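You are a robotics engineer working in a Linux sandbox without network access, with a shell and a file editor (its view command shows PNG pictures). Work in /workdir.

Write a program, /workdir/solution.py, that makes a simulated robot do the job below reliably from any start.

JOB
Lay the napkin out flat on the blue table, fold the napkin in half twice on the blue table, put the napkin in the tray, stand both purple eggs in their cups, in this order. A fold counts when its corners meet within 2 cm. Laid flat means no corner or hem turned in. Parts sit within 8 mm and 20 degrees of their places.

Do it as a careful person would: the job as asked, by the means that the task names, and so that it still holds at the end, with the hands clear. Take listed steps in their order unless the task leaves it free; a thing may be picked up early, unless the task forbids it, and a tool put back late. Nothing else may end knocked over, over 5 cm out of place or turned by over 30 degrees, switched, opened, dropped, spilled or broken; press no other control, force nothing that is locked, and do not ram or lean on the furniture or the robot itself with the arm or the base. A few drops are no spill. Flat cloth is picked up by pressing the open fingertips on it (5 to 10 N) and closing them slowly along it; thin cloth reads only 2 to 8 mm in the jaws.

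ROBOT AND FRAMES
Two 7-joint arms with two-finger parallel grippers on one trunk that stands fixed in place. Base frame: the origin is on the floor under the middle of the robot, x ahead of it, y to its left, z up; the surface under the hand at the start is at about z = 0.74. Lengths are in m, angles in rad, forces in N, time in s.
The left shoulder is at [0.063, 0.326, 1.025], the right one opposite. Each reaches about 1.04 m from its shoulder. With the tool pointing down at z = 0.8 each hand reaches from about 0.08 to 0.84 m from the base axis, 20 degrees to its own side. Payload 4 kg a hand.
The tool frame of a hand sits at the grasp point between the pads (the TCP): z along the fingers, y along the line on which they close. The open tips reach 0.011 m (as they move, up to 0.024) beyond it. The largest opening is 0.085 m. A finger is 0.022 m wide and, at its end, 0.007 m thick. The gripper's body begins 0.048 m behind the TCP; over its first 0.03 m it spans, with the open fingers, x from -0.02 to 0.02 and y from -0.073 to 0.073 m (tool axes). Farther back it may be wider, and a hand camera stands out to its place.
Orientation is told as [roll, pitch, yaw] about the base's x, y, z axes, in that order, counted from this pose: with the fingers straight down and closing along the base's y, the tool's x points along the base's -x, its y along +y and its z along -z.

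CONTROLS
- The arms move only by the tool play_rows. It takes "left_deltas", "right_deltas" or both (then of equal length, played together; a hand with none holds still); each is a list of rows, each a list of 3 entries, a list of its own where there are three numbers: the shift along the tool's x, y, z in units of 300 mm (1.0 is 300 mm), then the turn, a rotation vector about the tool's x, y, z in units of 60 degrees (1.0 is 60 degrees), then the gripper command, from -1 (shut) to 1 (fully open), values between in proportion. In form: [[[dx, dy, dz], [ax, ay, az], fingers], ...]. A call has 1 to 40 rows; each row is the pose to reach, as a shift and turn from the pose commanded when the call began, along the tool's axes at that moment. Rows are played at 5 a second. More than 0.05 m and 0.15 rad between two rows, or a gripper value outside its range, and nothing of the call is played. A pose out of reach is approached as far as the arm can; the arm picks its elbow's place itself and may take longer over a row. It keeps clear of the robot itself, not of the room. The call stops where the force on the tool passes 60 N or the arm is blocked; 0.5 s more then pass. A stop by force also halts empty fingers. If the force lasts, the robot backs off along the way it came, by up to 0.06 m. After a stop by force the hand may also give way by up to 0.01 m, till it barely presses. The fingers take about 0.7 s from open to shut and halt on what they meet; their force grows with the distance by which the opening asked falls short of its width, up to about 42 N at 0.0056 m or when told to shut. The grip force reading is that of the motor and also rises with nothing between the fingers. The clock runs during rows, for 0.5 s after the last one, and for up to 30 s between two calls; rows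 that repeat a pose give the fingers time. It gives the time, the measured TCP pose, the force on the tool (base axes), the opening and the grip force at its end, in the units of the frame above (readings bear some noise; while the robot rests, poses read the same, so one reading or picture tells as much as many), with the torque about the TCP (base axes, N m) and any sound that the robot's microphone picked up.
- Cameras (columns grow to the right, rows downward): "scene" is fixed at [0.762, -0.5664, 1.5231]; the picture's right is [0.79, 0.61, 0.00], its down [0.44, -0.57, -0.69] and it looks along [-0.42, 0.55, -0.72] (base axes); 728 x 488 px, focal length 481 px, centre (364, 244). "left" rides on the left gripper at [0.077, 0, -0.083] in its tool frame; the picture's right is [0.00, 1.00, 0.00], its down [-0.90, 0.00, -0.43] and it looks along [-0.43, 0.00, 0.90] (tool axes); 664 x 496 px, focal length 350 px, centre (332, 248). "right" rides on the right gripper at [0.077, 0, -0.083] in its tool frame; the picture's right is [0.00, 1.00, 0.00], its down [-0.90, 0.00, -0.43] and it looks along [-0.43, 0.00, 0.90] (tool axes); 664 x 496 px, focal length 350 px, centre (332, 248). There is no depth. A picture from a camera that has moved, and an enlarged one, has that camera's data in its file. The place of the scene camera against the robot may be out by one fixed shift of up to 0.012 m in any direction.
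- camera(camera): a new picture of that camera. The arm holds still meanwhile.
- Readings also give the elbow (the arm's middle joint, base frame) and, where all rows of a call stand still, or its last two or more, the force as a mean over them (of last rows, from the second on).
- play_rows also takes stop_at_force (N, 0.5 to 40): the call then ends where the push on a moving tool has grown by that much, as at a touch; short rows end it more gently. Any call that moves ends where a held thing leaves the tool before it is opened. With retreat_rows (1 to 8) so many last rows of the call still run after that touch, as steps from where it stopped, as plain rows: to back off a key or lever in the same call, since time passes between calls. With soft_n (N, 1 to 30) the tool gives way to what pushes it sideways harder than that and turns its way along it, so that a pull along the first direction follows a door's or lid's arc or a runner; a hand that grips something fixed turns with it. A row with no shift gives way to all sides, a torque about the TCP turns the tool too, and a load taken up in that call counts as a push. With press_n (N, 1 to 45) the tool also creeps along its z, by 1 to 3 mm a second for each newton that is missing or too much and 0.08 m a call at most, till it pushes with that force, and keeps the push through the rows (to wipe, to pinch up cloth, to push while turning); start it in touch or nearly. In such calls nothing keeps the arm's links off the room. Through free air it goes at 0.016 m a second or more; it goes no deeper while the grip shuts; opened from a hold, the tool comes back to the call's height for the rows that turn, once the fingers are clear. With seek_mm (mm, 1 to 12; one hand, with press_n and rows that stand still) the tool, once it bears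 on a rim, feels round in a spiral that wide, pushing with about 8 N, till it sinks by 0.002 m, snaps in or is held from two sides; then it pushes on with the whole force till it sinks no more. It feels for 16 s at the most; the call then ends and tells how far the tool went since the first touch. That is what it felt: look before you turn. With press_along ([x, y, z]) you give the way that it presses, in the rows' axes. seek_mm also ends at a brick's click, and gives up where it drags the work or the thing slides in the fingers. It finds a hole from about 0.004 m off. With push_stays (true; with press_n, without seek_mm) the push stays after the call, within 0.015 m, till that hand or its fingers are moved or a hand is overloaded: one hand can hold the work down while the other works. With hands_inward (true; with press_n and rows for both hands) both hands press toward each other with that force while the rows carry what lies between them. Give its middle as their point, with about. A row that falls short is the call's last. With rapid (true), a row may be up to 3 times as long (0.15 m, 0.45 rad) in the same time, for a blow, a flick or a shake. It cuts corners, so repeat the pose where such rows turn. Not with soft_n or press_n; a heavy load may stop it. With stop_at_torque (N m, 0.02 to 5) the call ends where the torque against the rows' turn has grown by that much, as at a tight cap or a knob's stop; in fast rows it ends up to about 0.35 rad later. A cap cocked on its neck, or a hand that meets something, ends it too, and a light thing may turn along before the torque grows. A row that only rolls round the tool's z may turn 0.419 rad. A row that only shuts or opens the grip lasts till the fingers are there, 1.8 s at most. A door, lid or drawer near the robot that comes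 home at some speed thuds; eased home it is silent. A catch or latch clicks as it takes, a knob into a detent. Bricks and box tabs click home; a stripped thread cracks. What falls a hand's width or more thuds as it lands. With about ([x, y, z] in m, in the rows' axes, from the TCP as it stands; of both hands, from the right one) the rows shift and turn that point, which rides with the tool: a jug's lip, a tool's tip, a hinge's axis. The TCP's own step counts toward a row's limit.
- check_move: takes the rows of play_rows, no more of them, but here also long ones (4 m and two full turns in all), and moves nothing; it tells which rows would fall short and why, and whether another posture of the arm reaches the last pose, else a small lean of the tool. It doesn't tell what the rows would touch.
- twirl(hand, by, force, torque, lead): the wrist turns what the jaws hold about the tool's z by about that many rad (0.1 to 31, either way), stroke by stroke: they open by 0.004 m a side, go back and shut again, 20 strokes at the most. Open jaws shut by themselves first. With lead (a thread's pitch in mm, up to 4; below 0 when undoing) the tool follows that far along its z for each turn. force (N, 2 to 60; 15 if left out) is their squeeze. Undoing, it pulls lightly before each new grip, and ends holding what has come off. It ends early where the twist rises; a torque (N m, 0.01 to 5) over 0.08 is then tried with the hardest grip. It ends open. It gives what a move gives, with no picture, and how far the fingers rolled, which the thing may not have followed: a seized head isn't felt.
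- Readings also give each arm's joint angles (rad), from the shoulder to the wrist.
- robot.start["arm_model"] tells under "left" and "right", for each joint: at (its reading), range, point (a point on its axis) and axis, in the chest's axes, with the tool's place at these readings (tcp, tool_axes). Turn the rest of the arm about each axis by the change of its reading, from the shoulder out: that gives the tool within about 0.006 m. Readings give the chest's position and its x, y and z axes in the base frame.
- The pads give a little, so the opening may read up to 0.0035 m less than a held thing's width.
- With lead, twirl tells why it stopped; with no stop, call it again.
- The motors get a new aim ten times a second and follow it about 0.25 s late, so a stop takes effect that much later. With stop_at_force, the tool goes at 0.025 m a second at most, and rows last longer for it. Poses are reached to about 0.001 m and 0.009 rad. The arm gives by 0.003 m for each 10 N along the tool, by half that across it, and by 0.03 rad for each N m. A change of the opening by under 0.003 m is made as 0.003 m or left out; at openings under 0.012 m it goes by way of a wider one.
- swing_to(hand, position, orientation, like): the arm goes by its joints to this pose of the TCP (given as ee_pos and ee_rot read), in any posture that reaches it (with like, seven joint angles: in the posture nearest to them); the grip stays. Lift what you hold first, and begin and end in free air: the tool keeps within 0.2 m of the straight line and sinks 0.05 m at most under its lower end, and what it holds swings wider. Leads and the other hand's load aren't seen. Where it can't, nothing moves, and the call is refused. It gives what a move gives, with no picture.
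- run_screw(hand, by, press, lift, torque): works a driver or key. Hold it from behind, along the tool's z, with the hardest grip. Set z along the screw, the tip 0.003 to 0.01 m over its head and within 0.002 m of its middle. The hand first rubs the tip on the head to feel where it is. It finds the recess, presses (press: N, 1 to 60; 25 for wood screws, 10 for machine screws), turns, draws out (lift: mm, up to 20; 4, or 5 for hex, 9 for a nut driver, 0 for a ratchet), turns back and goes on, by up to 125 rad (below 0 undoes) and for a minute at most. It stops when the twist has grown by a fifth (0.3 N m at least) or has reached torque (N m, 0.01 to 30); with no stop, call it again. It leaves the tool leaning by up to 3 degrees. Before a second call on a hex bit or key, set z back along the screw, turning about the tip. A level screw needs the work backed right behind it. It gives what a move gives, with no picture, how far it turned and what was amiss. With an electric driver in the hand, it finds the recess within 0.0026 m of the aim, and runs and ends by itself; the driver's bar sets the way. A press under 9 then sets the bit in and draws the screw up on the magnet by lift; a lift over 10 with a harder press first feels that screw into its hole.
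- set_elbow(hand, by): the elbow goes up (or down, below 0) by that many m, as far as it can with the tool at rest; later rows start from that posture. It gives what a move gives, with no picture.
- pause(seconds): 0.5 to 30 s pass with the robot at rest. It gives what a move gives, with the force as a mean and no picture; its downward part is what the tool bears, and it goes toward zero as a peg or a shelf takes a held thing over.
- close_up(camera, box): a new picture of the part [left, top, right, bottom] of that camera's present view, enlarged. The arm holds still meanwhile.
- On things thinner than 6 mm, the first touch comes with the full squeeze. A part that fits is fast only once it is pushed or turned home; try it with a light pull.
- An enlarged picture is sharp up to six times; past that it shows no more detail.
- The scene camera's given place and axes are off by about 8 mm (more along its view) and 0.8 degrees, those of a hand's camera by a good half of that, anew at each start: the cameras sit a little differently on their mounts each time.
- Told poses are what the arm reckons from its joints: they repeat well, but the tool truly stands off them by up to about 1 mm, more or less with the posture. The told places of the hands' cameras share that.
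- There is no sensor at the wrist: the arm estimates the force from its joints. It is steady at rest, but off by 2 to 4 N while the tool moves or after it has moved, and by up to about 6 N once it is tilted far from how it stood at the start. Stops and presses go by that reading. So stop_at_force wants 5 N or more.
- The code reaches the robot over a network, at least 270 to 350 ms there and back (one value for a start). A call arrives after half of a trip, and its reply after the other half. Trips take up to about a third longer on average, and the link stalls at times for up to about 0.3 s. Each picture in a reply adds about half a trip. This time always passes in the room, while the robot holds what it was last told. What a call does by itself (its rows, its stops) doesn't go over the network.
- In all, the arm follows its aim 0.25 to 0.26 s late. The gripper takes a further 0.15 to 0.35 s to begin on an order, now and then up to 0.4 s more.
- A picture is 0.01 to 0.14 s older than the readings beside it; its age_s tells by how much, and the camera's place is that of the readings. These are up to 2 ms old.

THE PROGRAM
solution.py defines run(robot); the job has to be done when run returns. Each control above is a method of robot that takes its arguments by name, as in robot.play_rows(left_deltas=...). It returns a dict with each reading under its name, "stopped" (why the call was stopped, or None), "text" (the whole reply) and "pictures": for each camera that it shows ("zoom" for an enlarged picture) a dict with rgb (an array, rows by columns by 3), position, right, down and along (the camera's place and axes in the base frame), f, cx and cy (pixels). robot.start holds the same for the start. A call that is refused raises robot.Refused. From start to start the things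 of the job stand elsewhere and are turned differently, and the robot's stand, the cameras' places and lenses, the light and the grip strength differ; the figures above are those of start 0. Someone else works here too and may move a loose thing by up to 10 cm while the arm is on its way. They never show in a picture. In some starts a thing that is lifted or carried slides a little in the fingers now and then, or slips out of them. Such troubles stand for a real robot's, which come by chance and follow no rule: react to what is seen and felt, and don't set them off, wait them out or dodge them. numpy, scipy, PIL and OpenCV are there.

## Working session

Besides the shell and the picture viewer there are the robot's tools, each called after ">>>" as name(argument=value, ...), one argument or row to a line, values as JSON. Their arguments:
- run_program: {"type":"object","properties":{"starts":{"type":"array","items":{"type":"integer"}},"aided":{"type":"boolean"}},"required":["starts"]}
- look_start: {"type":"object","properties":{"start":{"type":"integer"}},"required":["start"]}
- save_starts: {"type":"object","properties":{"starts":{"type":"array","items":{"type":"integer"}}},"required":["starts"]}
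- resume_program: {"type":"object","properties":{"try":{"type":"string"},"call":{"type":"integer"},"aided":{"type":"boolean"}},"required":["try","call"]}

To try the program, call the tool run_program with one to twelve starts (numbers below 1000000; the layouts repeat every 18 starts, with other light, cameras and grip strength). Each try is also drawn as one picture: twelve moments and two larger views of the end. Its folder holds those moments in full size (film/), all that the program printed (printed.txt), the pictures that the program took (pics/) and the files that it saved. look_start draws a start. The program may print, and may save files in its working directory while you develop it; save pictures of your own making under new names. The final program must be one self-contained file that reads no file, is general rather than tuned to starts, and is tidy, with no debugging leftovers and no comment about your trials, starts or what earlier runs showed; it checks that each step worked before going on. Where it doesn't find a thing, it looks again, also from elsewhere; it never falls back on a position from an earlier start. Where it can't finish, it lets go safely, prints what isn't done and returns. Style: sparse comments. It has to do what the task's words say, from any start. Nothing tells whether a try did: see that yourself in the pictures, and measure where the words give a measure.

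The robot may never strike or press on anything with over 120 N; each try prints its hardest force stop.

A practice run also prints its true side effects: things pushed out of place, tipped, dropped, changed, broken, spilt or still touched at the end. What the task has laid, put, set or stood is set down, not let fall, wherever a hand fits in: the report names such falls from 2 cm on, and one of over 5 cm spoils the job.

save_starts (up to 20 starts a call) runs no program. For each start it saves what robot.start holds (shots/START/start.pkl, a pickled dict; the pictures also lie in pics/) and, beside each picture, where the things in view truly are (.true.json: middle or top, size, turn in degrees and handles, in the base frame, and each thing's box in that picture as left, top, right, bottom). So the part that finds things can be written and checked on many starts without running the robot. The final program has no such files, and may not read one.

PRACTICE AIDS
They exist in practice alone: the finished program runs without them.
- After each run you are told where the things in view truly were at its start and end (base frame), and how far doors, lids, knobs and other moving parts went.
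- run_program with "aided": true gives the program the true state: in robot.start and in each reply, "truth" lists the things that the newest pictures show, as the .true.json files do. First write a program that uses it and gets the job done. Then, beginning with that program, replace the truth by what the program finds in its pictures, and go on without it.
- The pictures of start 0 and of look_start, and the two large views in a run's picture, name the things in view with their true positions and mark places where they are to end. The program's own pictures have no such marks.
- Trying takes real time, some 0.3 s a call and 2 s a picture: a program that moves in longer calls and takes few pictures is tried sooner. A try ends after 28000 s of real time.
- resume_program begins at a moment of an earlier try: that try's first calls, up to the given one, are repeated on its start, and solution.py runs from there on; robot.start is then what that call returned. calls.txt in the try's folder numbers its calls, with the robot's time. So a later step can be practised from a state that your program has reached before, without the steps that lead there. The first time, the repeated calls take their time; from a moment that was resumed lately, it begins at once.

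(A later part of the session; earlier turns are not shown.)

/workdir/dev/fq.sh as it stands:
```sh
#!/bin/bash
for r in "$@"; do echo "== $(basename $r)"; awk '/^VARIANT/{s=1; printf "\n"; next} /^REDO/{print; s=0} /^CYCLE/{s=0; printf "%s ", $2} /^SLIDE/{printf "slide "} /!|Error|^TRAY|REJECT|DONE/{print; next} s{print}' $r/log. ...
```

```bash
cd /workdir/dev; wc -l *.py | tail -60; F='^w|@(carried|look|lifted|opened|swept)|FOLD|corner|missed|lost|!|Error|TRAY|REDO|REJECT|pinch' ./fq.sh ../runs/080_* | cut -c1-170 | sed -E 's/ B \[[^]]*\] \[[^]]*\]//'
```

```text
    19 m5.py
    19 m6.py
    16 m7.py
     8 m8.py
     6 m9.py
    29 mk.py
    19 mkcal.py
    14 mkres.py
    32 mock.py
    14 mont.py
    10 pl.py
    14 pts.py
     2 stack.py
     9 strip_pics.py
    21 t1.py
    21 t10.py
    22 t11.py
    15 t12.py
    14 t13.py
    22 t14.py
    13 t15.py
     8 t16.py
    10 t17.py
    16 t18.py
     8 t19.py
    13 t2.py
    16 t20.py
    13 t21.py
    11 t22.py
    14 t23.py
    11 t24.py
    33 t25.py
    13 t26.py
     9 t27.py
    10 t28.py
    19 t3.py
    11 t30.py
    11 t31.py
    15 t32.py
    31 t33.py
    14 t34.py
    13 t35.py
    15 t4.py
    11 t5.py
    14 t6.py
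    25 t7.py
    21 t8.py
    16 t9.py
     8 tail.py
     1 times.py
    26 tops.py
    13 undef.py
    14 util.py
   318 vis.py
    96 vis0.py
   247 vis_052.py
   306 vis_v68.py
   309 vis_v70.py
    17 x.py
 13451 total
== 080_start20

w1 
  pinch 119.3 [(l -0,0 0.002),(r 0,0 0.002)]
  @look [3,-8,-8] [2,-6,-2] FOLD 144.9 0.5 gap [7,12]  l 179 5 0.99 [5,-8]  r 179 4 0.99 [4,2]
  pinch 156.3 [(l -0.17,-0.03 0.0033),(r 0.38,-0.03 0.0033)]
  @lifted [-275,-22,106] [-284,-24,85] [0.0023,0.0026]
  @carried [-58,-8,31] [-67,-14,14] [0.0026,0.0023]
  @opened [5,-12,3] [-29,-19,29]
  @swept [5,-10,3] [-10,-17,7]
  @swept [4,-8,0] [-6,-2,8]
  @look [4,-7,0] [-5,-1,6] FOLD 204.3 0.25 gap 13  l [179,180,177,182] 4 0.98 [1,-8]
  pinch 234.6 [(r -0,-0 0.0017)]
TRAY 260.7 gap 16 0.26 true off [0,3] seen [2,5]  l [170,173,176,172] 2 0.97 [1,-14]
== 080_start26

w1 w-1T 
  pinch 156.4 [(l -0,-0 0.0021),(r -0,0 0.0021)]
  @look [6,-1,-4] [2,3,-1] FOLD 181.5 0.5 gap [4,7]  l 180 5 0.97 [3,-2]  r 180 3 0.99 [4,4]
  pinch 192.3 [(l -0.17,-0.02 0.0071),(r 0.38,-0.04 0.0067)]
  @lifted [-292,-19,76] [-293,-19,73] [0.004,0.0048]
  @carried [-65,-5,10] [-65,-1,7] [0.004,0.0044]
  @opened [-5,4,17] [-10,7,18]
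  @swept [-5,4,17] [-11,7,17]
  @swept [-3,6,12] [-9,9,9]
  @look [-3,6,9] [-9,10,7] FOLD 240.1 0.26 gap 18  l [181,193,182,180] 7 0.99 [4,-8]
  pinch 258.2 [(r 0,0 0.0023)]
TRAY 287.9 gap 17 0.24 true off [5,-6] seen [4,-6]  l [158,178,179,171] 15 0.98 [3,-13]
== 080_start27

w1    ! 82.1 stopped in row 6 (left hand): the force on the tool passed its limit at 60 N (the readings are from after the stop); the commanded pose is now the measured o
w-1T w-1 
  pinch 220.8 [(l -0,0 0.002),(r -0,-0 0.002)]
  @look [-1,-2,-4] [2,4,-1] FOLD 248.6 0.5 gap [5,5]  l 180 5 0.98 [3,-2]  r 178 4 0.91 [2,3]
  pinch 261 [(l -0.17,-0.03 0.002),(r 0.39,-0.03 0.0026)]
  missed 0.002 0.0026
  @look [-349,-14,1] [-354,-5,1] FOLD 271.8 0.48 gap [3,10]  l 182 6 0.98 [4,-3]  r 176 5 0.17 False
  pinch 283.9 [(l -0.17,-0.03 0.0023),(r 0.37,-0.04 0.0023)]
  @lifted [-260,-4,96] [-279,-21,78] [0.0023,0.002]
  @carried [-45,-4,25] [-58,-16,10] [0.0023,0.002]
  @opened [11,-18,22] [-56,-4,9]
  @swept [24,0,6] [25,-6,15]
  @swept [25,1,6] [27,-4,7]
  @look [25,1,6] [27,-4,7] FOLD 335 0.28 gap 28  l [192,180,186,182] 3 0.97 [6,-24]
  pinch 358.7 [(r 0.12,-0.23 0.0023)]
TRAY 385.3 gap 26 0.26 true off [2,-9] seen [5,-5]  l [178,175,190,168] 2 0.9 [3,-5]
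== 080_start28

w1 
  pinch 117 [(l 0,-0 0.0019),(r -0,0 0.0019)]
  @look [2,-2,-6] [2,-2,-8] FOLD 143.3 0.51 gap [7,8]  l 177 4 0.98 [4,-4]  r 181 3 0.98 [4,1]
  pinch 154.6 [(l -0.17,-0.03 0.0053),(r 0.38,-0.03 0.0032)]
  @lifted [-235,-30,101] [-289,-28,81] [0.0024,0.0024]
  @carried [-15,-29,34] [-67,-15,4] [0.0024,0.0024]
  @opened [-30,-19,48] [-66,-8,12]
  @swept [16,-5,0] [2,-3,4]
  @swept [16,-5,0] [3,-1,4]
  @look [16,-5,0] [3,-1,4] FOLD 201.1 0.26 gap 17  l [179,181,187,183] 5 0.9 [2,-12]
  pinch 218.4 [(r -0,-0 0.0024)]
TRAY 244.8 gap 16 0.25 true off [2,-3] seen [3,2]  l [167,178,187,161] 7 0.95 [3,-18]
== 080_start29

w1 w-1 
  pinch 157.7 [(l 0,-0 0.0021),(r 0,-0 0.0021)]
  @look [2,3,0] [4,4,-15] FOLD 182.7 0.5 gap [4,16]  l 177 4 0.98 [2,-1]  r 178 1 0.97 [2,2]
  pinch 194.4 [(l -0.18,-0.02 0.0021),(r 0.38,-0.04 0.0035)]
  missed 0.0021 0.0035
  @look [-341,1,15] [-348,-8,0] FOLD 204.9 0.5 gap [4,19]  l 179 2 0.99 [2,0]  r 176 1 0.9 [1,1]
  pinch 217.4 [(l -0.18,-0.02 0.0046),(r 0.37,-0.03 0.0021)]
  @lifted [-237,-15,105] [-271,-12,85] [0.0028,0.0021]
  @carried [-19,-23,36] [-53,-13,17] [0.0028,0.0021]
  @opened [4,-1,1] [-9,-4,19]
  @swept [4,-1,1] [-10,-4,20]
  @swept [15,8,0] [19,8,11]
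  @look [15,9,0] [19,8,12] FOLD 265.8 0.27 gap 27  l [191,190,188,179] 5 0.98 [4,-1]
  pinch 290 [(r 0,0 0.0028)]
TRAY 315.7 gap 20 0.26 true off [2,0] seen [6,2]  l [172,170,174,176] 15 0.97 [2,-1]
== 080_start30

w1 w-1T w-1 
  pinch 259 [(l -0,0 0.0021),(r -0,-0 0.0021)]
  @look [2,0,-1] [1,7,-7] FOLD 285.6 0.5 gap [2,10]  l 179 6 0.98 [3,-2]  r 180 3 0.98 [3,2]
  pinch 296.9 [(l -0.17,-0.02 0.0036),(r 0.39,-0.04 0.0044)]
  @lifted [-283,-35,92] [-283,-35,90] [0.0032,0.0044]
  @carried [-62,-26,31] [-51,-46,33] [0.0032,0.0044]
  @opened [-4,-5,17] [-12,-12,22]
  @swept [-4,-4,17] [-10,-10,19]
  @swept [-3,2,5] [-7,-1,9]
  @look [-3,2,4] [-8,2,8] FOLD 346.5 0.26 gap 11  l [179,184,181,185] 5 0.97 [0,-9]
  pinch 362.8 [(r -0,0.01 0.0021)]
TRAY 392.5 gap 11 0.25 true off [7,3] seen [8,1]  l [164,171,176,178] 10 0.97 [1,-8]
== 080_start33

w1 w-1 
  pinch 161.1 [(l -0,0 0.0019),(r -0,-0 0.0019)]
  @look [1,-3,-1] [0,-5,-1] FOLD 186.7 0.5 gap [3,5]  l 176 2 0.99 [1,-2]  r 179 6 0.98 [5,1]
  pinch 199 [(l -0.38,-0.03 0.006),(r 0.19,-0.03 0.0031)]
  missed 0.0019 0.0031
  @look [-334,-9,6] [-328,-12,0] FOLD 212.9 0.48 gap [2,9]  l 179 2 0.98 [2,-2]  r 176 4 0.47 False
  pinch 225.3 [(l -0.4,-0.01 0.0077),(r 0.16,-0.03 0.0043)]
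  @lifted [-243,-5,96] [-241,-2,81] [0.0077,0.0043]
  @carried [-25,-7,30] [-20,-2,6] [0.0077,0.0043]
  @opened [13,-6,6] [-18,-1,1]
  @swept [14,-5,6] [-18,0,1]
  @swept [14,-6,6] [-18,1,1]
  @look [14,-6,5] [-18,1,1] FOLD 276.9 0.26 gap 33  l [180,181,184,178] 7 0.33 False
  pinch 292.4 [(r 0.07,-0.51 0)]
  pinch 307.1 [(r 0.07,-0.51 0)]
  @look [15,-5,5] [-17,-1,1] FOLD 319.1 0.26 gap 32  l [178,181,189,177] 7 0.57 False
  pinch 339.1 [(r 0.14,-0.69 0.0055)]
TRAY 370 gap 29 0.26 true off [4,-12] seen [7,-9]
REJECT
== 080_start34

w1 w1T    ! 97.9 stopped in row 3 (left hand): the held thing left the tool; the commanded pose is now the measured one
  pinch 171 [(l 0,0 0.0019),(r -0,0 0.0019)]
  @look [2,1,-4] [-1,-1,-7] FOLD 197.5 0.5 gap [5,7]  l 178 4 0.99 [1,-1]  r 180 2 0.99 [3,0]
  pinch 209.9 [(l -0.17,-0.03 0.0034),(r 0.38,-0.03 0.0049)]
  @lifted [-287,-23,94] [-287,-19,89] [0.0034,0.0049]
  @carried [-55,-13,35] [-53,-12,30] [0.0034,0.0049]
  @opened [6,0,3] [-12,0,17]
  @swept [6,0,2] [-11,1,16]
  @swept [4,2,1] [-8,3,7]
  @look [5,3,1] [-7,4,5] FOLD 260.4 0.26 gap 13  l [180,187,180,180] 5 0.99 [3,-10]
  pinch 277.8 [(r 0,-0 0.0019)]
TRAY 306.1 gap 16 0.25 true off [4,-1] seen [5,-2]  l [162,171,178,174] 17 0.96 [-1,-16]
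== 080_start35

w1 w-1    ! 69.6 stopped in row 4 (left hand): the force on the tool changed by as much as was asked; the commanded pose now lies on the rows line,as far along as the too
w1 w1 w-1 
== 080_start36

w1 
  pinch 95.8 [(l -0,-0.01 0.0024),(r 0,-0 0.0019)]
  @look [0,-6,-6] [-1,-7,-1] FOLD 120.9 0.51 gap [7,8]  l 178 3 0.98 [4,-4]  r 180 3 0.98 [3,1]
  pinch 131.9 [(l -0.17,-0.02 0.0053),(r 0.38,-0.03 0.004)]
  missed 0.0016 0.0029
  @look [-351,-18,0] [-346,-7,0] FOLD 144.7 0.49 gap [9,12]  l 178 2 0.98 [3,-5]  r 179 6 0.68 False
  pinch 155.8 [(l -0.18,-0.02 0.0067),(r 0.38,-0.01 0.0048)]
  @lifted [-229,-9,99] [-240,-19,100] [0.0024,0.0043]
  @carried [-13,-7,34] [-25,-15,30] [0.0029,0.0043]
  @opened [13,-9,0] [-5,-2,3]
  @swept [26,4,0] [23,-1,1]
  @swept [25,6,0] [24,2,1]
  @look [25,6,0] [24,2,1] FOLD 205.7 0.27 gap 32  l [198,183,182,181] 1 0.98 [3,-29]
  pinch 223.8 [(r 0,0 0.0019)]
TRAY 249.7 gap 30 0.27 true off [2,-3] seen [6,1]  l [176,175,187,175] 5 0.96 [-2,-11]
== 080_start37

w1 
  pinch 115.9 [(l -0,0 0.002),(r 0,0 0.002)]
  @look [0,-1,-3] [0,0,-5] FOLD 141.1 0.5 gap [3,5]  l 178 5 0.98 [4,-5]  r 181 3 0.98 [4,0]
  pinch 152.7 [(l -0.17,-0.03 0.0024),(r 0.38,-0.03 0.0032)]
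  @lifted [-227,-36,110] [-278,-40,95] [0.0024,0.0016]
  @carried [-22,-10,39] [-69,-18,19] [0.0024,0.0016]
  @opened [4,-5,1] [-27,-26,29]
  @swept [4,-4,1] [-21,-24,27]
  @swept [3,-1,1] [-7,-8,7]
  @look [3,1,1] [-5,-3,5] FOLD 200.7 0.26 gap 10  l [182,185,179,185] 4 0.54 False
  pinch 237 [(r -0,-0 0.0016)]
TRAY 263.8 gap 11 0.26 true off [0,5] seen [2,6]  l [168,173,174,174] 6 0.97 [-2,-13]
== 080_start39

w1 w-1 
  pinch 185.9 [(l -0,0 0.002),(r -0,0 0.002)]
  @look [0,2,-1] [-1,-1,-2] FOLD 210.8 0.51 gap [2,2]  l 178 3 0.99 [3,-1]  r 179 3 0.99 [3,1]
  pinch 222 [(l -0.29,-0.03 0.0031),(r 0.26,-0.03 0.0039)]
  @lifted [-258,-5,97] [-277,-16,69] [0.0031,0.0027]
  @carried [-46,-2,21] [-43,1,3] [0.0031,0.0027]
  @opened [-36,7,12] [-41,3,3]
  @swept [52,0,5] [-51,-9,4]
  @swept [52,1,4] [38,1,6]
  @look [52,2,4] [39,1,6] FOLD 269.1 0.28 gap 52  l [195,179,199,181] 3 0.85 [3,-32]
  pinch 284.3 [(r 0.03,-0.38 0.002)]
TRAY 312 gap 52 0.27 true off [12,-19] seen [13,-10]
REJECT
```

```bash
cd /workdir/dev; cat core.py; cat dbg.py; cat m10.py; cat m6.py; cat build.sh
```

```text
import itertools
import math
from collections import namedtuple

import cv2
import numpy as np
from scipy import ndimage, optimize
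from scipy.spatial.transform import Rotation as Rot

PI = math.pi
HANDS = ("left", "right")
TABLE = 0.74
TIP = 0.024
OPEN = 0.085
SHOULDER = {"left": np.array([0.06, 0.33, 1.025]), "right": np.array([0.06, -0.33, 1.025])}
WRIST = 0.335
NEAR, REACH = 0.33, 0.705
UPPER_ARM, FOREARM = 0.42, 0.314
YAWS = {"left": (0.3, 5.4), "right": (0.9, 6.0)}
POSTURE = {"left": [0.0, 0.45, -0.5, 1.45, 0.2, 1.35, -0.4], "right": [-0.1, 0.45, -0.5, 1.45, 0.2, 1.35, -0.4]}
FLIP = np.diag([-1.0, 1.0, -1.0])
UP, FAR = np.array([0.0, 0.0, 1.0]), np.array([1.0, 0.0])
EYE = np.array([0.077, 0.0, -0.083 - TIP])
GAZE = np.array([-0.18, 0.0, 0.984])
ZOOM, WHOLE = [125, 0, 539, 310], [0, 0, 664, 496]
FINGERS = [0.24, 0.27, 0.47, 0.95], [0.5, 0.09, 0.09, 0.4]
SIDE = 0.354
CHECK = SIDE / 24
TRAY = (0.33, 0.25)
TRAY_FLOOR, RIM = 0.745, 0.76
CUP_TOP, CUP_R, CUP_GAP = 0.775, 0.0225, 0.068
EGG_R, EGG_L, EGG_POINT = 0.0212, 0.0276, 0.0022
SEAT = 0.7905
WAYS = np.array([[math.cos(a), math.sin(a)] for a in np.arange(32) * PI / 16])


DUMP, TAG = [], [""]  #D
def log(*a):  #D
    with open("log.txt", "a") as f:  #D
        print(*[np.round(x, 4).tolist() if isinstance(x, (np.ndarray, float)) else x for x in a], file=f)  #D


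def unit(v):
    return np.asarray(v, float) / max(np.linalg.norm(v), 1e-9)


def dist(a, b):
    return float(np.linalg.norm(np.asarray(a) - b))


def v3(xy, z=0.0):
    return np.array([xy[0], xy[1], z], float)


def heading(a):
    return np.array([math.cos(a), math.sin(a)])


def angle(v):
    return math.atan2(v[1], v[0])


def perp(v):
    return np.array([-v[1], v[0]])


def cross(a, b):
    return a[..., 0] * b[..., 1] - a[..., 1] * b[..., 0]


def wrap(a, period=2 * PI):
    return (a + period / 2) % period - period / 2


class Pose(namedtuple("Pose", "tip yaw lean width")):
    """Place of the shut fingertips, unwrapped yaw, lean (toward the wrist, in rad) and opening."""

    @property
    def rot(self):
        return Rot.from_rotvec(v3(perp(self.lean))).as_matrix() @ Rot.from_rotvec(UP * self.yaw).as_matrix() @ FLIP

    @property
    def tcp(self):
        return self.tip - TIP * self.rot[:, 2]

    @property
    def wrist(self):
        return self.tip - WRIST * self.rot[:, 2]

    def but(self, **kw):
        return self._replace(**kw)

    def moved(self, d):
        return self._replace(tip=self.tip + d)

    def back(self, d):
        return self.moved(-d * self.rot[:, 2])


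def pose(tip, yaw, width, lean=(0, 0)):
    return Pose(np.array(tip, float), float(yaw), np.array(lean, float), float(width))


def pose_of(tip, rot, width):
    R = rot @ FLIP
    lean = unit(R[:2, 2]) * math.acos(min(R[2, 2], 1))
    return pose(tip, angle((Rot.from_rotvec(-v3(perp(lean))).as_matrix() @ R)[:, 0]), width, lean)


def fit_yaw(hand, tip, yaw, turn=0.0, period=PI):
    """Of the equal yaws, the one that leaves the wrist most room for the turn to come."""
    mid = angle(np.asarray(tip)[:2] - SHOULDER[hand][:2]) + sum(YAWS[hand]) / 2 - turn / 2
    return mid + wrap(yaw - mid, period)


def in_reach(hand, p, way=None):
    """The pose, leaned toward the shoulder (or along a given way) as far as the reach demands."""
    to = unit((SHOULDER[hand] - p.tip)[:2])
    way = to if way is None else way * np.sign(way @ to)
    for a in np.arange(0, 1.2, 0.01):
        q = p.but(lean=p.lean + a * way)
        if dist(q.wrist, SHOULDER[hand]) < REACH:
            return q
    return None


def reachable(hand, p):
    return in_reach(hand, p) or p


def grounded(p):
    """The pose shifted so that the low edge of the leaning fingertips meets the aim."""
    tilt = np.linalg.norm(p.lean)
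    return p.moved(v3(-0.008 * unit(p.lean) * min(1, tilt / 0.15), 0.011 * math.sin(tilt)))


def aimed(hand, target, far, yaw=None, lean=(0, 0)):
    """A pose that has the target in the clear part of the hand's picture, that far from the camera."""
    to, a = unit((SHOULDER[hand] - target)[:2]), 0
    for _ in range(50):
        p = pose(target, fit_yaw(hand, target, PI, 0, 2 * PI) if yaw is None else yaw, OPEN, lean + a * to)
        p = p.moved(-p.rot @ (EYE + far * GAZE))
        reach = dist(p.wrist, SHOULDER[hand])
        if NEAR < reach < REACH:
            break
        a += 0.02 * np.sign(reach - 0.5)
    return p


def between(a, b, step=0.045, rows=1):
    """Rows from the poses a to the poses b, each a dict by hand."""
    need = max(max((dist(a[h].tip, b[h].tip) + TIP * dist(a[h].lean, b[h].lean)) / step,
                   math.hypot(a[h].yaw - b[h].yaw, dist(a[h].lean, b[h].lean)) / 0.13) for h in b)
    n = max(rows, math.ceil(need))
    return [{h: Pose(*(u + (v - u) * k / n for u, v in zip(a[h], b[h]))) for h in b} for k in range(1, n + 1)]


class Arms:
    def __init__(self, robot):
        self.robot, self.reply = robot, robot.start
        if "left_ee_pos" not in self.reply:  #D
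            self.reply = robot.pause(seconds=0.5)  #D
        self.at, self.mount = {}, {h: np.zeros(6) for h in HANDS}
        for h in HANDS:
            w = self.width(h)
            j7 = self.reply[h + "_joint angles"][6]
            self.at[h] = pose([0, 0, 0], PI - j7 if h == "left" else PI + j7, 0 if w < 0.012 else min(w, OPEN))
            self.at[h] = self.measured(h)

    def width(self, hand):
        return self.reply[hand + "_gripper_width"]

    def force(self, hand):
        return np.array(self.reply.get(hand + "_mean force", self.reply[hand + "_wrist_force"]))

    def measured(self, hand):
        old, rot = self.at[hand], Rot.from_euler("xyz", self.reply[hand + "_ee_rot"]).as_matrix() @ FLIP
        p = pose_of(self.reply[hand + "_ee_pos"] + TIP * rot[:, 2], rot, old.width)
        return p.but(yaw=old.yaw + wrap(p.yaw - old.yaw))

    def deltas(self, rows):
        out = {}
        for h in rows[0]:
            R, p = self.at[h].rot, self.at[h].tcp
            out[h + "_deltas"] = [[(R.T @ (r[h].tcp - p) / 0.3).tolist(),
                                   (Rot.from_matrix(R.T @ r[h].rot).as_rotvec() / (PI / 3)).tolist(),
                                   float(np.clip(2 * r[h].width / OPEN - 1, -1, 1))] for r in rows]
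        return out

    def play(self, rows, **kw):
        """Plays the rows; tells whether the hands arrived."""
        while rows:
            n = next((i for i, r in enumerate(rows[:40]) if any(abs(r[h].yaw - self.at[h].yaw) > 2.2 for h in r)), 40)
            part, rows = rows[:n], rows[n:]
            self.reply = self.robot.play_rows(**self.deltas(part), **kw)
            for ln in self.reply["text"].split("\n"):  #D
                if not ln.startswith(("time", "left_", "right_", "chest", "left joints", "right joints", "stops so far")):  #D
                    log("   !", self.reply["time"], ln[:200])  #D
            short = bool(self.reply["stopped"]) or "out of reach" in self.reply["text"]
            for h, p in part[-1].items():
                self.at[h] = p
                real = self.measured(h)
                if short or "press_n" in kw or dist(real.tip, p.tip) > 0.008:
                    self.at[h] = real
            if self.reply["stopped"] or any(dist(self.at[h].tip, p.tip) > 0.015 for h, p in part[-1].items()) and short:
                return False
            if rows:
                rows = between(self.at, rows[0]) + rows[1:]
        return True

    def route(self, *legs):
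        """Rows through the legs, each a dict of poses by hand, or that with a step and a least number of rows."""
        rows, now = [], self.at
        for leg in legs:
            goal, *pace = leg if isinstance(leg, tuple) else (leg,)
            rows += between(now, goal, *pace)
            now = goal
        return rows

    def go(self, *legs, **kw):
        return self.play(self.route(*legs), **kw)

    def way_to(self, goals, height):
        """Legs up, across and down to the goals."""
        up = {h: reachable(h, self.at[h].but(tip=v3(self.at[h].tip, max(self.at[h].tip[2], height)))) for h in goals}
        over = {h: reachable(h, p.but(tip=v3(p.tip, max(p.tip[2], height)))) for h, p in goals.items()}
        return [leg for leg, end in ((up, self.at), (over, goals)) if any(dist(leg[h].tip, end[h].tip) > 1e-6 for h in goals)] + [goals]

    def travel(self, goals, *then, height=0.85):
        return self.go(*self.way_to(goals, height), *then)

    def can(self, *legs):
        rows = self.route(*legs)
        text = self.robot.check_move(**self.deltas(rows[::-math.ceil(len(rows) / 40)][::-1]))["text"]
        log("  can", text[:200])  #D
        return "every row is in reach" in text

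    def shot(self, hand, box=ZOOM):
        self.seen = self.robot.close_up(camera=hand, box=box)
        pic = dict(self.seen["pictures"]["zoom"], open=self.width(hand) > 0.08)
        DUMP.append(dict(hand=hand, time=self.reply["time"], mount=self.mount[hand], truth=self.seen.get("truth"), open=pic["open"], tag=TAG[0]))  #D
        return corrected(pic, self.mount[hand])

    def straighten(self, hand):
        """Brings an arm that has wandered into an odd posture back into the usual one."""
        joints = self.reply[hand + "_joint angles"]
        log("  joints", hand, joints, self.reply[hand + "_elbow"])  #D
        if joints[5] < 0 or not -0.5 < joints[1] < 1.1 or abs(joints[2]) > 1.8 or abs(joints[4]) > 1.5:
            p = self.at[hand]
            self.travel({hand: pose([0.45, p.tip[1], 1.02], fit_yaw(hand, [0.45, p.tip[1]], PI, 0, 2 * PI), OPEN)}, height=0.95)
            self.swing(hand, self.at[hand])

    def swing(self, hand, p):
        rpy = Rot.from_matrix(p.rot @ FLIP).as_euler("xyz")
        try:
            self.reply = self.robot.swing_to(hand=hand, position=p.tcp.tolist(), orientation=rpy.tolist(), like=POSTURE[hand])
        except self.robot.Refused as e:
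            log("refused", hand, str(e))  #D
            return self.go({hand: p})
        self.at[hand] = p.but(width=self.at[hand].width)
        self.at[hand] = self.measured(hand)
        log("swing", hand, self.reply["time"], self.reply[hand + "_joint angles"], self.reply["stopped"])  #D


def nap(reply):  #D
    return next((t for t in reply.get("truth", []) if t["name"] == "napkin"), None)  #D


VAR, SID = {}, [0]
RES = "0"


def report(tag, A, cloth, k=None):
    T = nap(A.seen)
    c = np.array(T["own_corners"]) if T else np.zeros((4, 3))
    out = []
    for q in (cloth.points() if cloth else []):
        j = int(np.argmin(np.linalg.norm(c[:, :2] - q.p, axis=1)))
        if (q.match > 0.55 or dist(c[j, :2], q.p) < 0.008) and (k is None or dist(k.p, q.p) < 0.03):
            d = np.round((q.p - c[j, :2]) * 1000).astype(int)
            out.append(f"c{j}k{q.kind}:{q.match:.2f}({d[0]},{d[1]})")
    if tag == "close":
        return log("  close", *out)
    log(tag, A.reply["time"], T and T["lies_open"], "top", T and T["top_z"], [round(dist(c[i], c[i - 1]) * 1000) for i in range(4)], "z", np.round((c[:, 2] - TABLE) * 1000).astype(int),
        cloth and f"area {cloth.area / SIDE ** 2:.3f} {'' if cloth.whole else 'CUT'}", *out)


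def run(robot):
    import traceback, pickle
    try:
        main(robot)
    except Exception:
        log("CRASH", traceback.format_exc())
    pickle.dump(DUMP, open("dump.pkl", "wb"))


def gaps(tag, A):
    T = nap(A.seen)
    if T:
        c = np.array(T["own_corners"])
        d = sorted(round(dist(p, q) * 1000) for p, q in itertools.combinations(c, 2))
        log(tag, A.reply["time"], "open", T["lies_open"], "gap", d[:2] if T["lies_open"] > 0.38 else d[-1])


REF = []


def corners(tag, A, shoot=False, cam="left"):
    if shoot:
        TAG[0] = tag
        A.shot(cam)
    T = nap(A.seen)
    if T:
        c = np.array(T["own_corners"])
        q = np.stack([(c[:, :2] - REF[0]) @ REF[1], (c[:, :2] - REF[0]) @ REF[2], c[:, 2] - TABLE], 1)
        log("  @" + tag, str(np.round(q * 1000).astype(int).tolist()).replace(" ", ""), round(1000 * max(dist(p, q) for p in c for q in c)),
            round(1000 * max(dist(p[:2], q[:2]) for p in c for q in c)), [A.width(h) for h in HANDS if A.width(h) < 0.02])


def egg_truth(A):
    return [(t["centre"], t["yaw"], t["tilt"]) for t in A.seen.get("truth", []) if t["name"] == "purple egg"]


def hung(tag, A, along, origin=None, cam="left"):
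    TAG[0] = tag
    A.shot(cam)
    T = nap(A.seen)
    if T:
        c = np.array(T["own_corners"])
        o = np.mean([A.at[h].tip[:2] for h in HANDS], 0) if origin is None else origin
        q = np.stack([(c[:, :2] - o) @ along, (c[:, :2] - o) @ perp(along), c[:, 2] - TABLE], 1)
        log("  @" + tag, str(np.round(q * 1000).astype(int).tolist()).replace(" ", ""), [A.width(h) for h in HANDS if A.width(h) < 0.02])


def placed(A, cloth, tray):
    T, tr = nap(A.seen), next((t for t in A.seen.get("truth", []) if "tray" in t["name"]), None)
    if cloth and T and tr:
        c = np.array((tr.get("centre") or tr.get("top") or tr["top_centre"])[:2])
        C = np.array(T["own_corners"])
        log("TRAY", A.reply["time"], "gap", round(1000 * max(dist(p, q) for p in C for q in C)), "open", T["lies_open"], "true off", np.rint((np.array(T["centre"][:2]) - c) * 1000), "seen", np.rint((cloth.middle - tray) * 1000))


def resumed(robot):
    J = Job(robot); A = J.arms
    t = min(CAL, key=lambda t: abs(t - robot.start["time"]))
    log("resumed", robot.start["time"], t)
    l, r, J.cups, J.tray, J.tray_way = map(np.array, CAL[t])
    A.mount, J.edge = {"left": l, "right": r}, J.tray[0] - 0.205
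    J.site = np.array([max(J.edge + 0.05, 0.31) + SIDE / 2, J.tray[1] + 0.38])
    return J, A


def stag(tag, A, inward, cam="right"):
    """corners relative to the lowest-index bottom layer, in layer order by the first look"""
    TAG[0] = tag
    A.shot(cam)
    T = nap(A.seen)
    if T:
        c = np.array(T["own_corners"])
        o = c[np.argmin(c[:, 2])] if not VAR.get("o") else c[VAR["o"][0]]
        VAR.setdefault("o", [int(np.argmin(c[:, 2]))])
        q = np.stack([(c - o)[:, :2] @ inward, (c - o)[:, :2] @ perp(inward), c[:, 2] - o[2]], 1)
        log("  @" + tag, str(np.round(q * 1000).astype(int).tolist()).replace(" ", ""), round(1000 * max(dist(p, q) for p in c for q in c)), [A.width(h) for h in HANDS if A.width(h) < 0.02])




P = {}


def held_off(A, off):
    T, tr = nap(A.seen), next((t for t in A.seen.get("truth", []) if "tray" in t["name"]), None)
    if T and tr:
        c = np.array((tr.get("centre") or tr.get("top") or tr["top_centre"])[:2])
        C = np.array(T["own_corners"])
        log("  @held", "gap", round(1000 * max(dist(p, q) for p in C for q in C)), "true", np.rint((np.array(T["centre"][:2]) - c) * 1000), "seen", np.rint(-off * 1000), "yaw", T.get("yaw"))
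    else:
        log("  @held seen", np.rint(-off * 1000))


MARK = {}


def mark(A, origin, along, pairs):
    T = nap(A.seen)
    MARK.clear()
    if T:
        c = np.array(T["own_corners"])
        a = (c[:, :2] - origin) @ along
        moving, fixed = [i for i in range(4) if a[i] < -0.17], [i for i in range(4) if a[i] >= -0.17]
        if pairs:
            moving.sort(key=lambda i: -c[i, 1]); fixed.sort(key=lambda i: -c[i, 1])
        else:
            moving.sort(key=lambda i: -c[i, 2]); fixed.sort(key=lambda i: c[i, 2]); fixed = fixed[:1] * 2 + fixed[1:]
        MARK.update(c=c, along=along, moving=moving, fixed=fixed)


def pair(tag, A, shoot=False, cam="left"):
    if shoot:
        TAG[0] = tag
        A.shot(cam)
    T = nap(A.seen)
    if T and MARK:
        c, al = np.array(T["own_corners"]), MARK["along"]
        M = np.array([v3(al), v3(perp(al)), UP])
        f = lambda v: str(np.rint(M @ v * 1000).astype(int).tolist()).replace(" ", "")
        log("  @" + tag, *[f(c[i] - c[j]) for i, j in zip(MARK["moving"], MARK["fixed"])], "B", *[f(c[j] - MARK["c"][j]) for j in MARK["fixed"][-2:]], [A.width(h) for h in HANDS if A.width(h) < 0.02])


def main(robot):
    J, A, sid = known(robot)
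    VAR.update(limit=230, accept=1, edge=1, short=0.078, aside=-0.004, press=9, tilt=0.03, raised=0.09, slide=(0.006, 0.01)[sid % 2])
    J.shake_out = J.open_up = lambda *cloth: 1 / 0
    try:
        J.into_tray()
    except ZeroDivisionError:
        pass


def main(robot):
    J = Job(robot); A = J.arms
    J.survey()
    VAR.update(limit=620, accept=1)
    flatten = J.flatten

    def first():
        J.flatten = flatten
        square = flatten()
        VAR["redo"] = A.reply["time"] < 215
        return square

    J.flatten = first
    J.into_tray()
    if A.reply["time"] < 420:
        J.stand_eggs()
        log("DONE", A.reply["time"])
#!/bin/bash
cd /workdir/dev; cat core.py vis.py egg.py job.py job2.py ids.py times.py cal30.py dbg.py $1 > ../solution.py; python -m pyflakes ../solution.py 2>/dev/null; python -c "import ast;ast.parse(open('../solution.py').read())"
python undef.py ../solution.py
```

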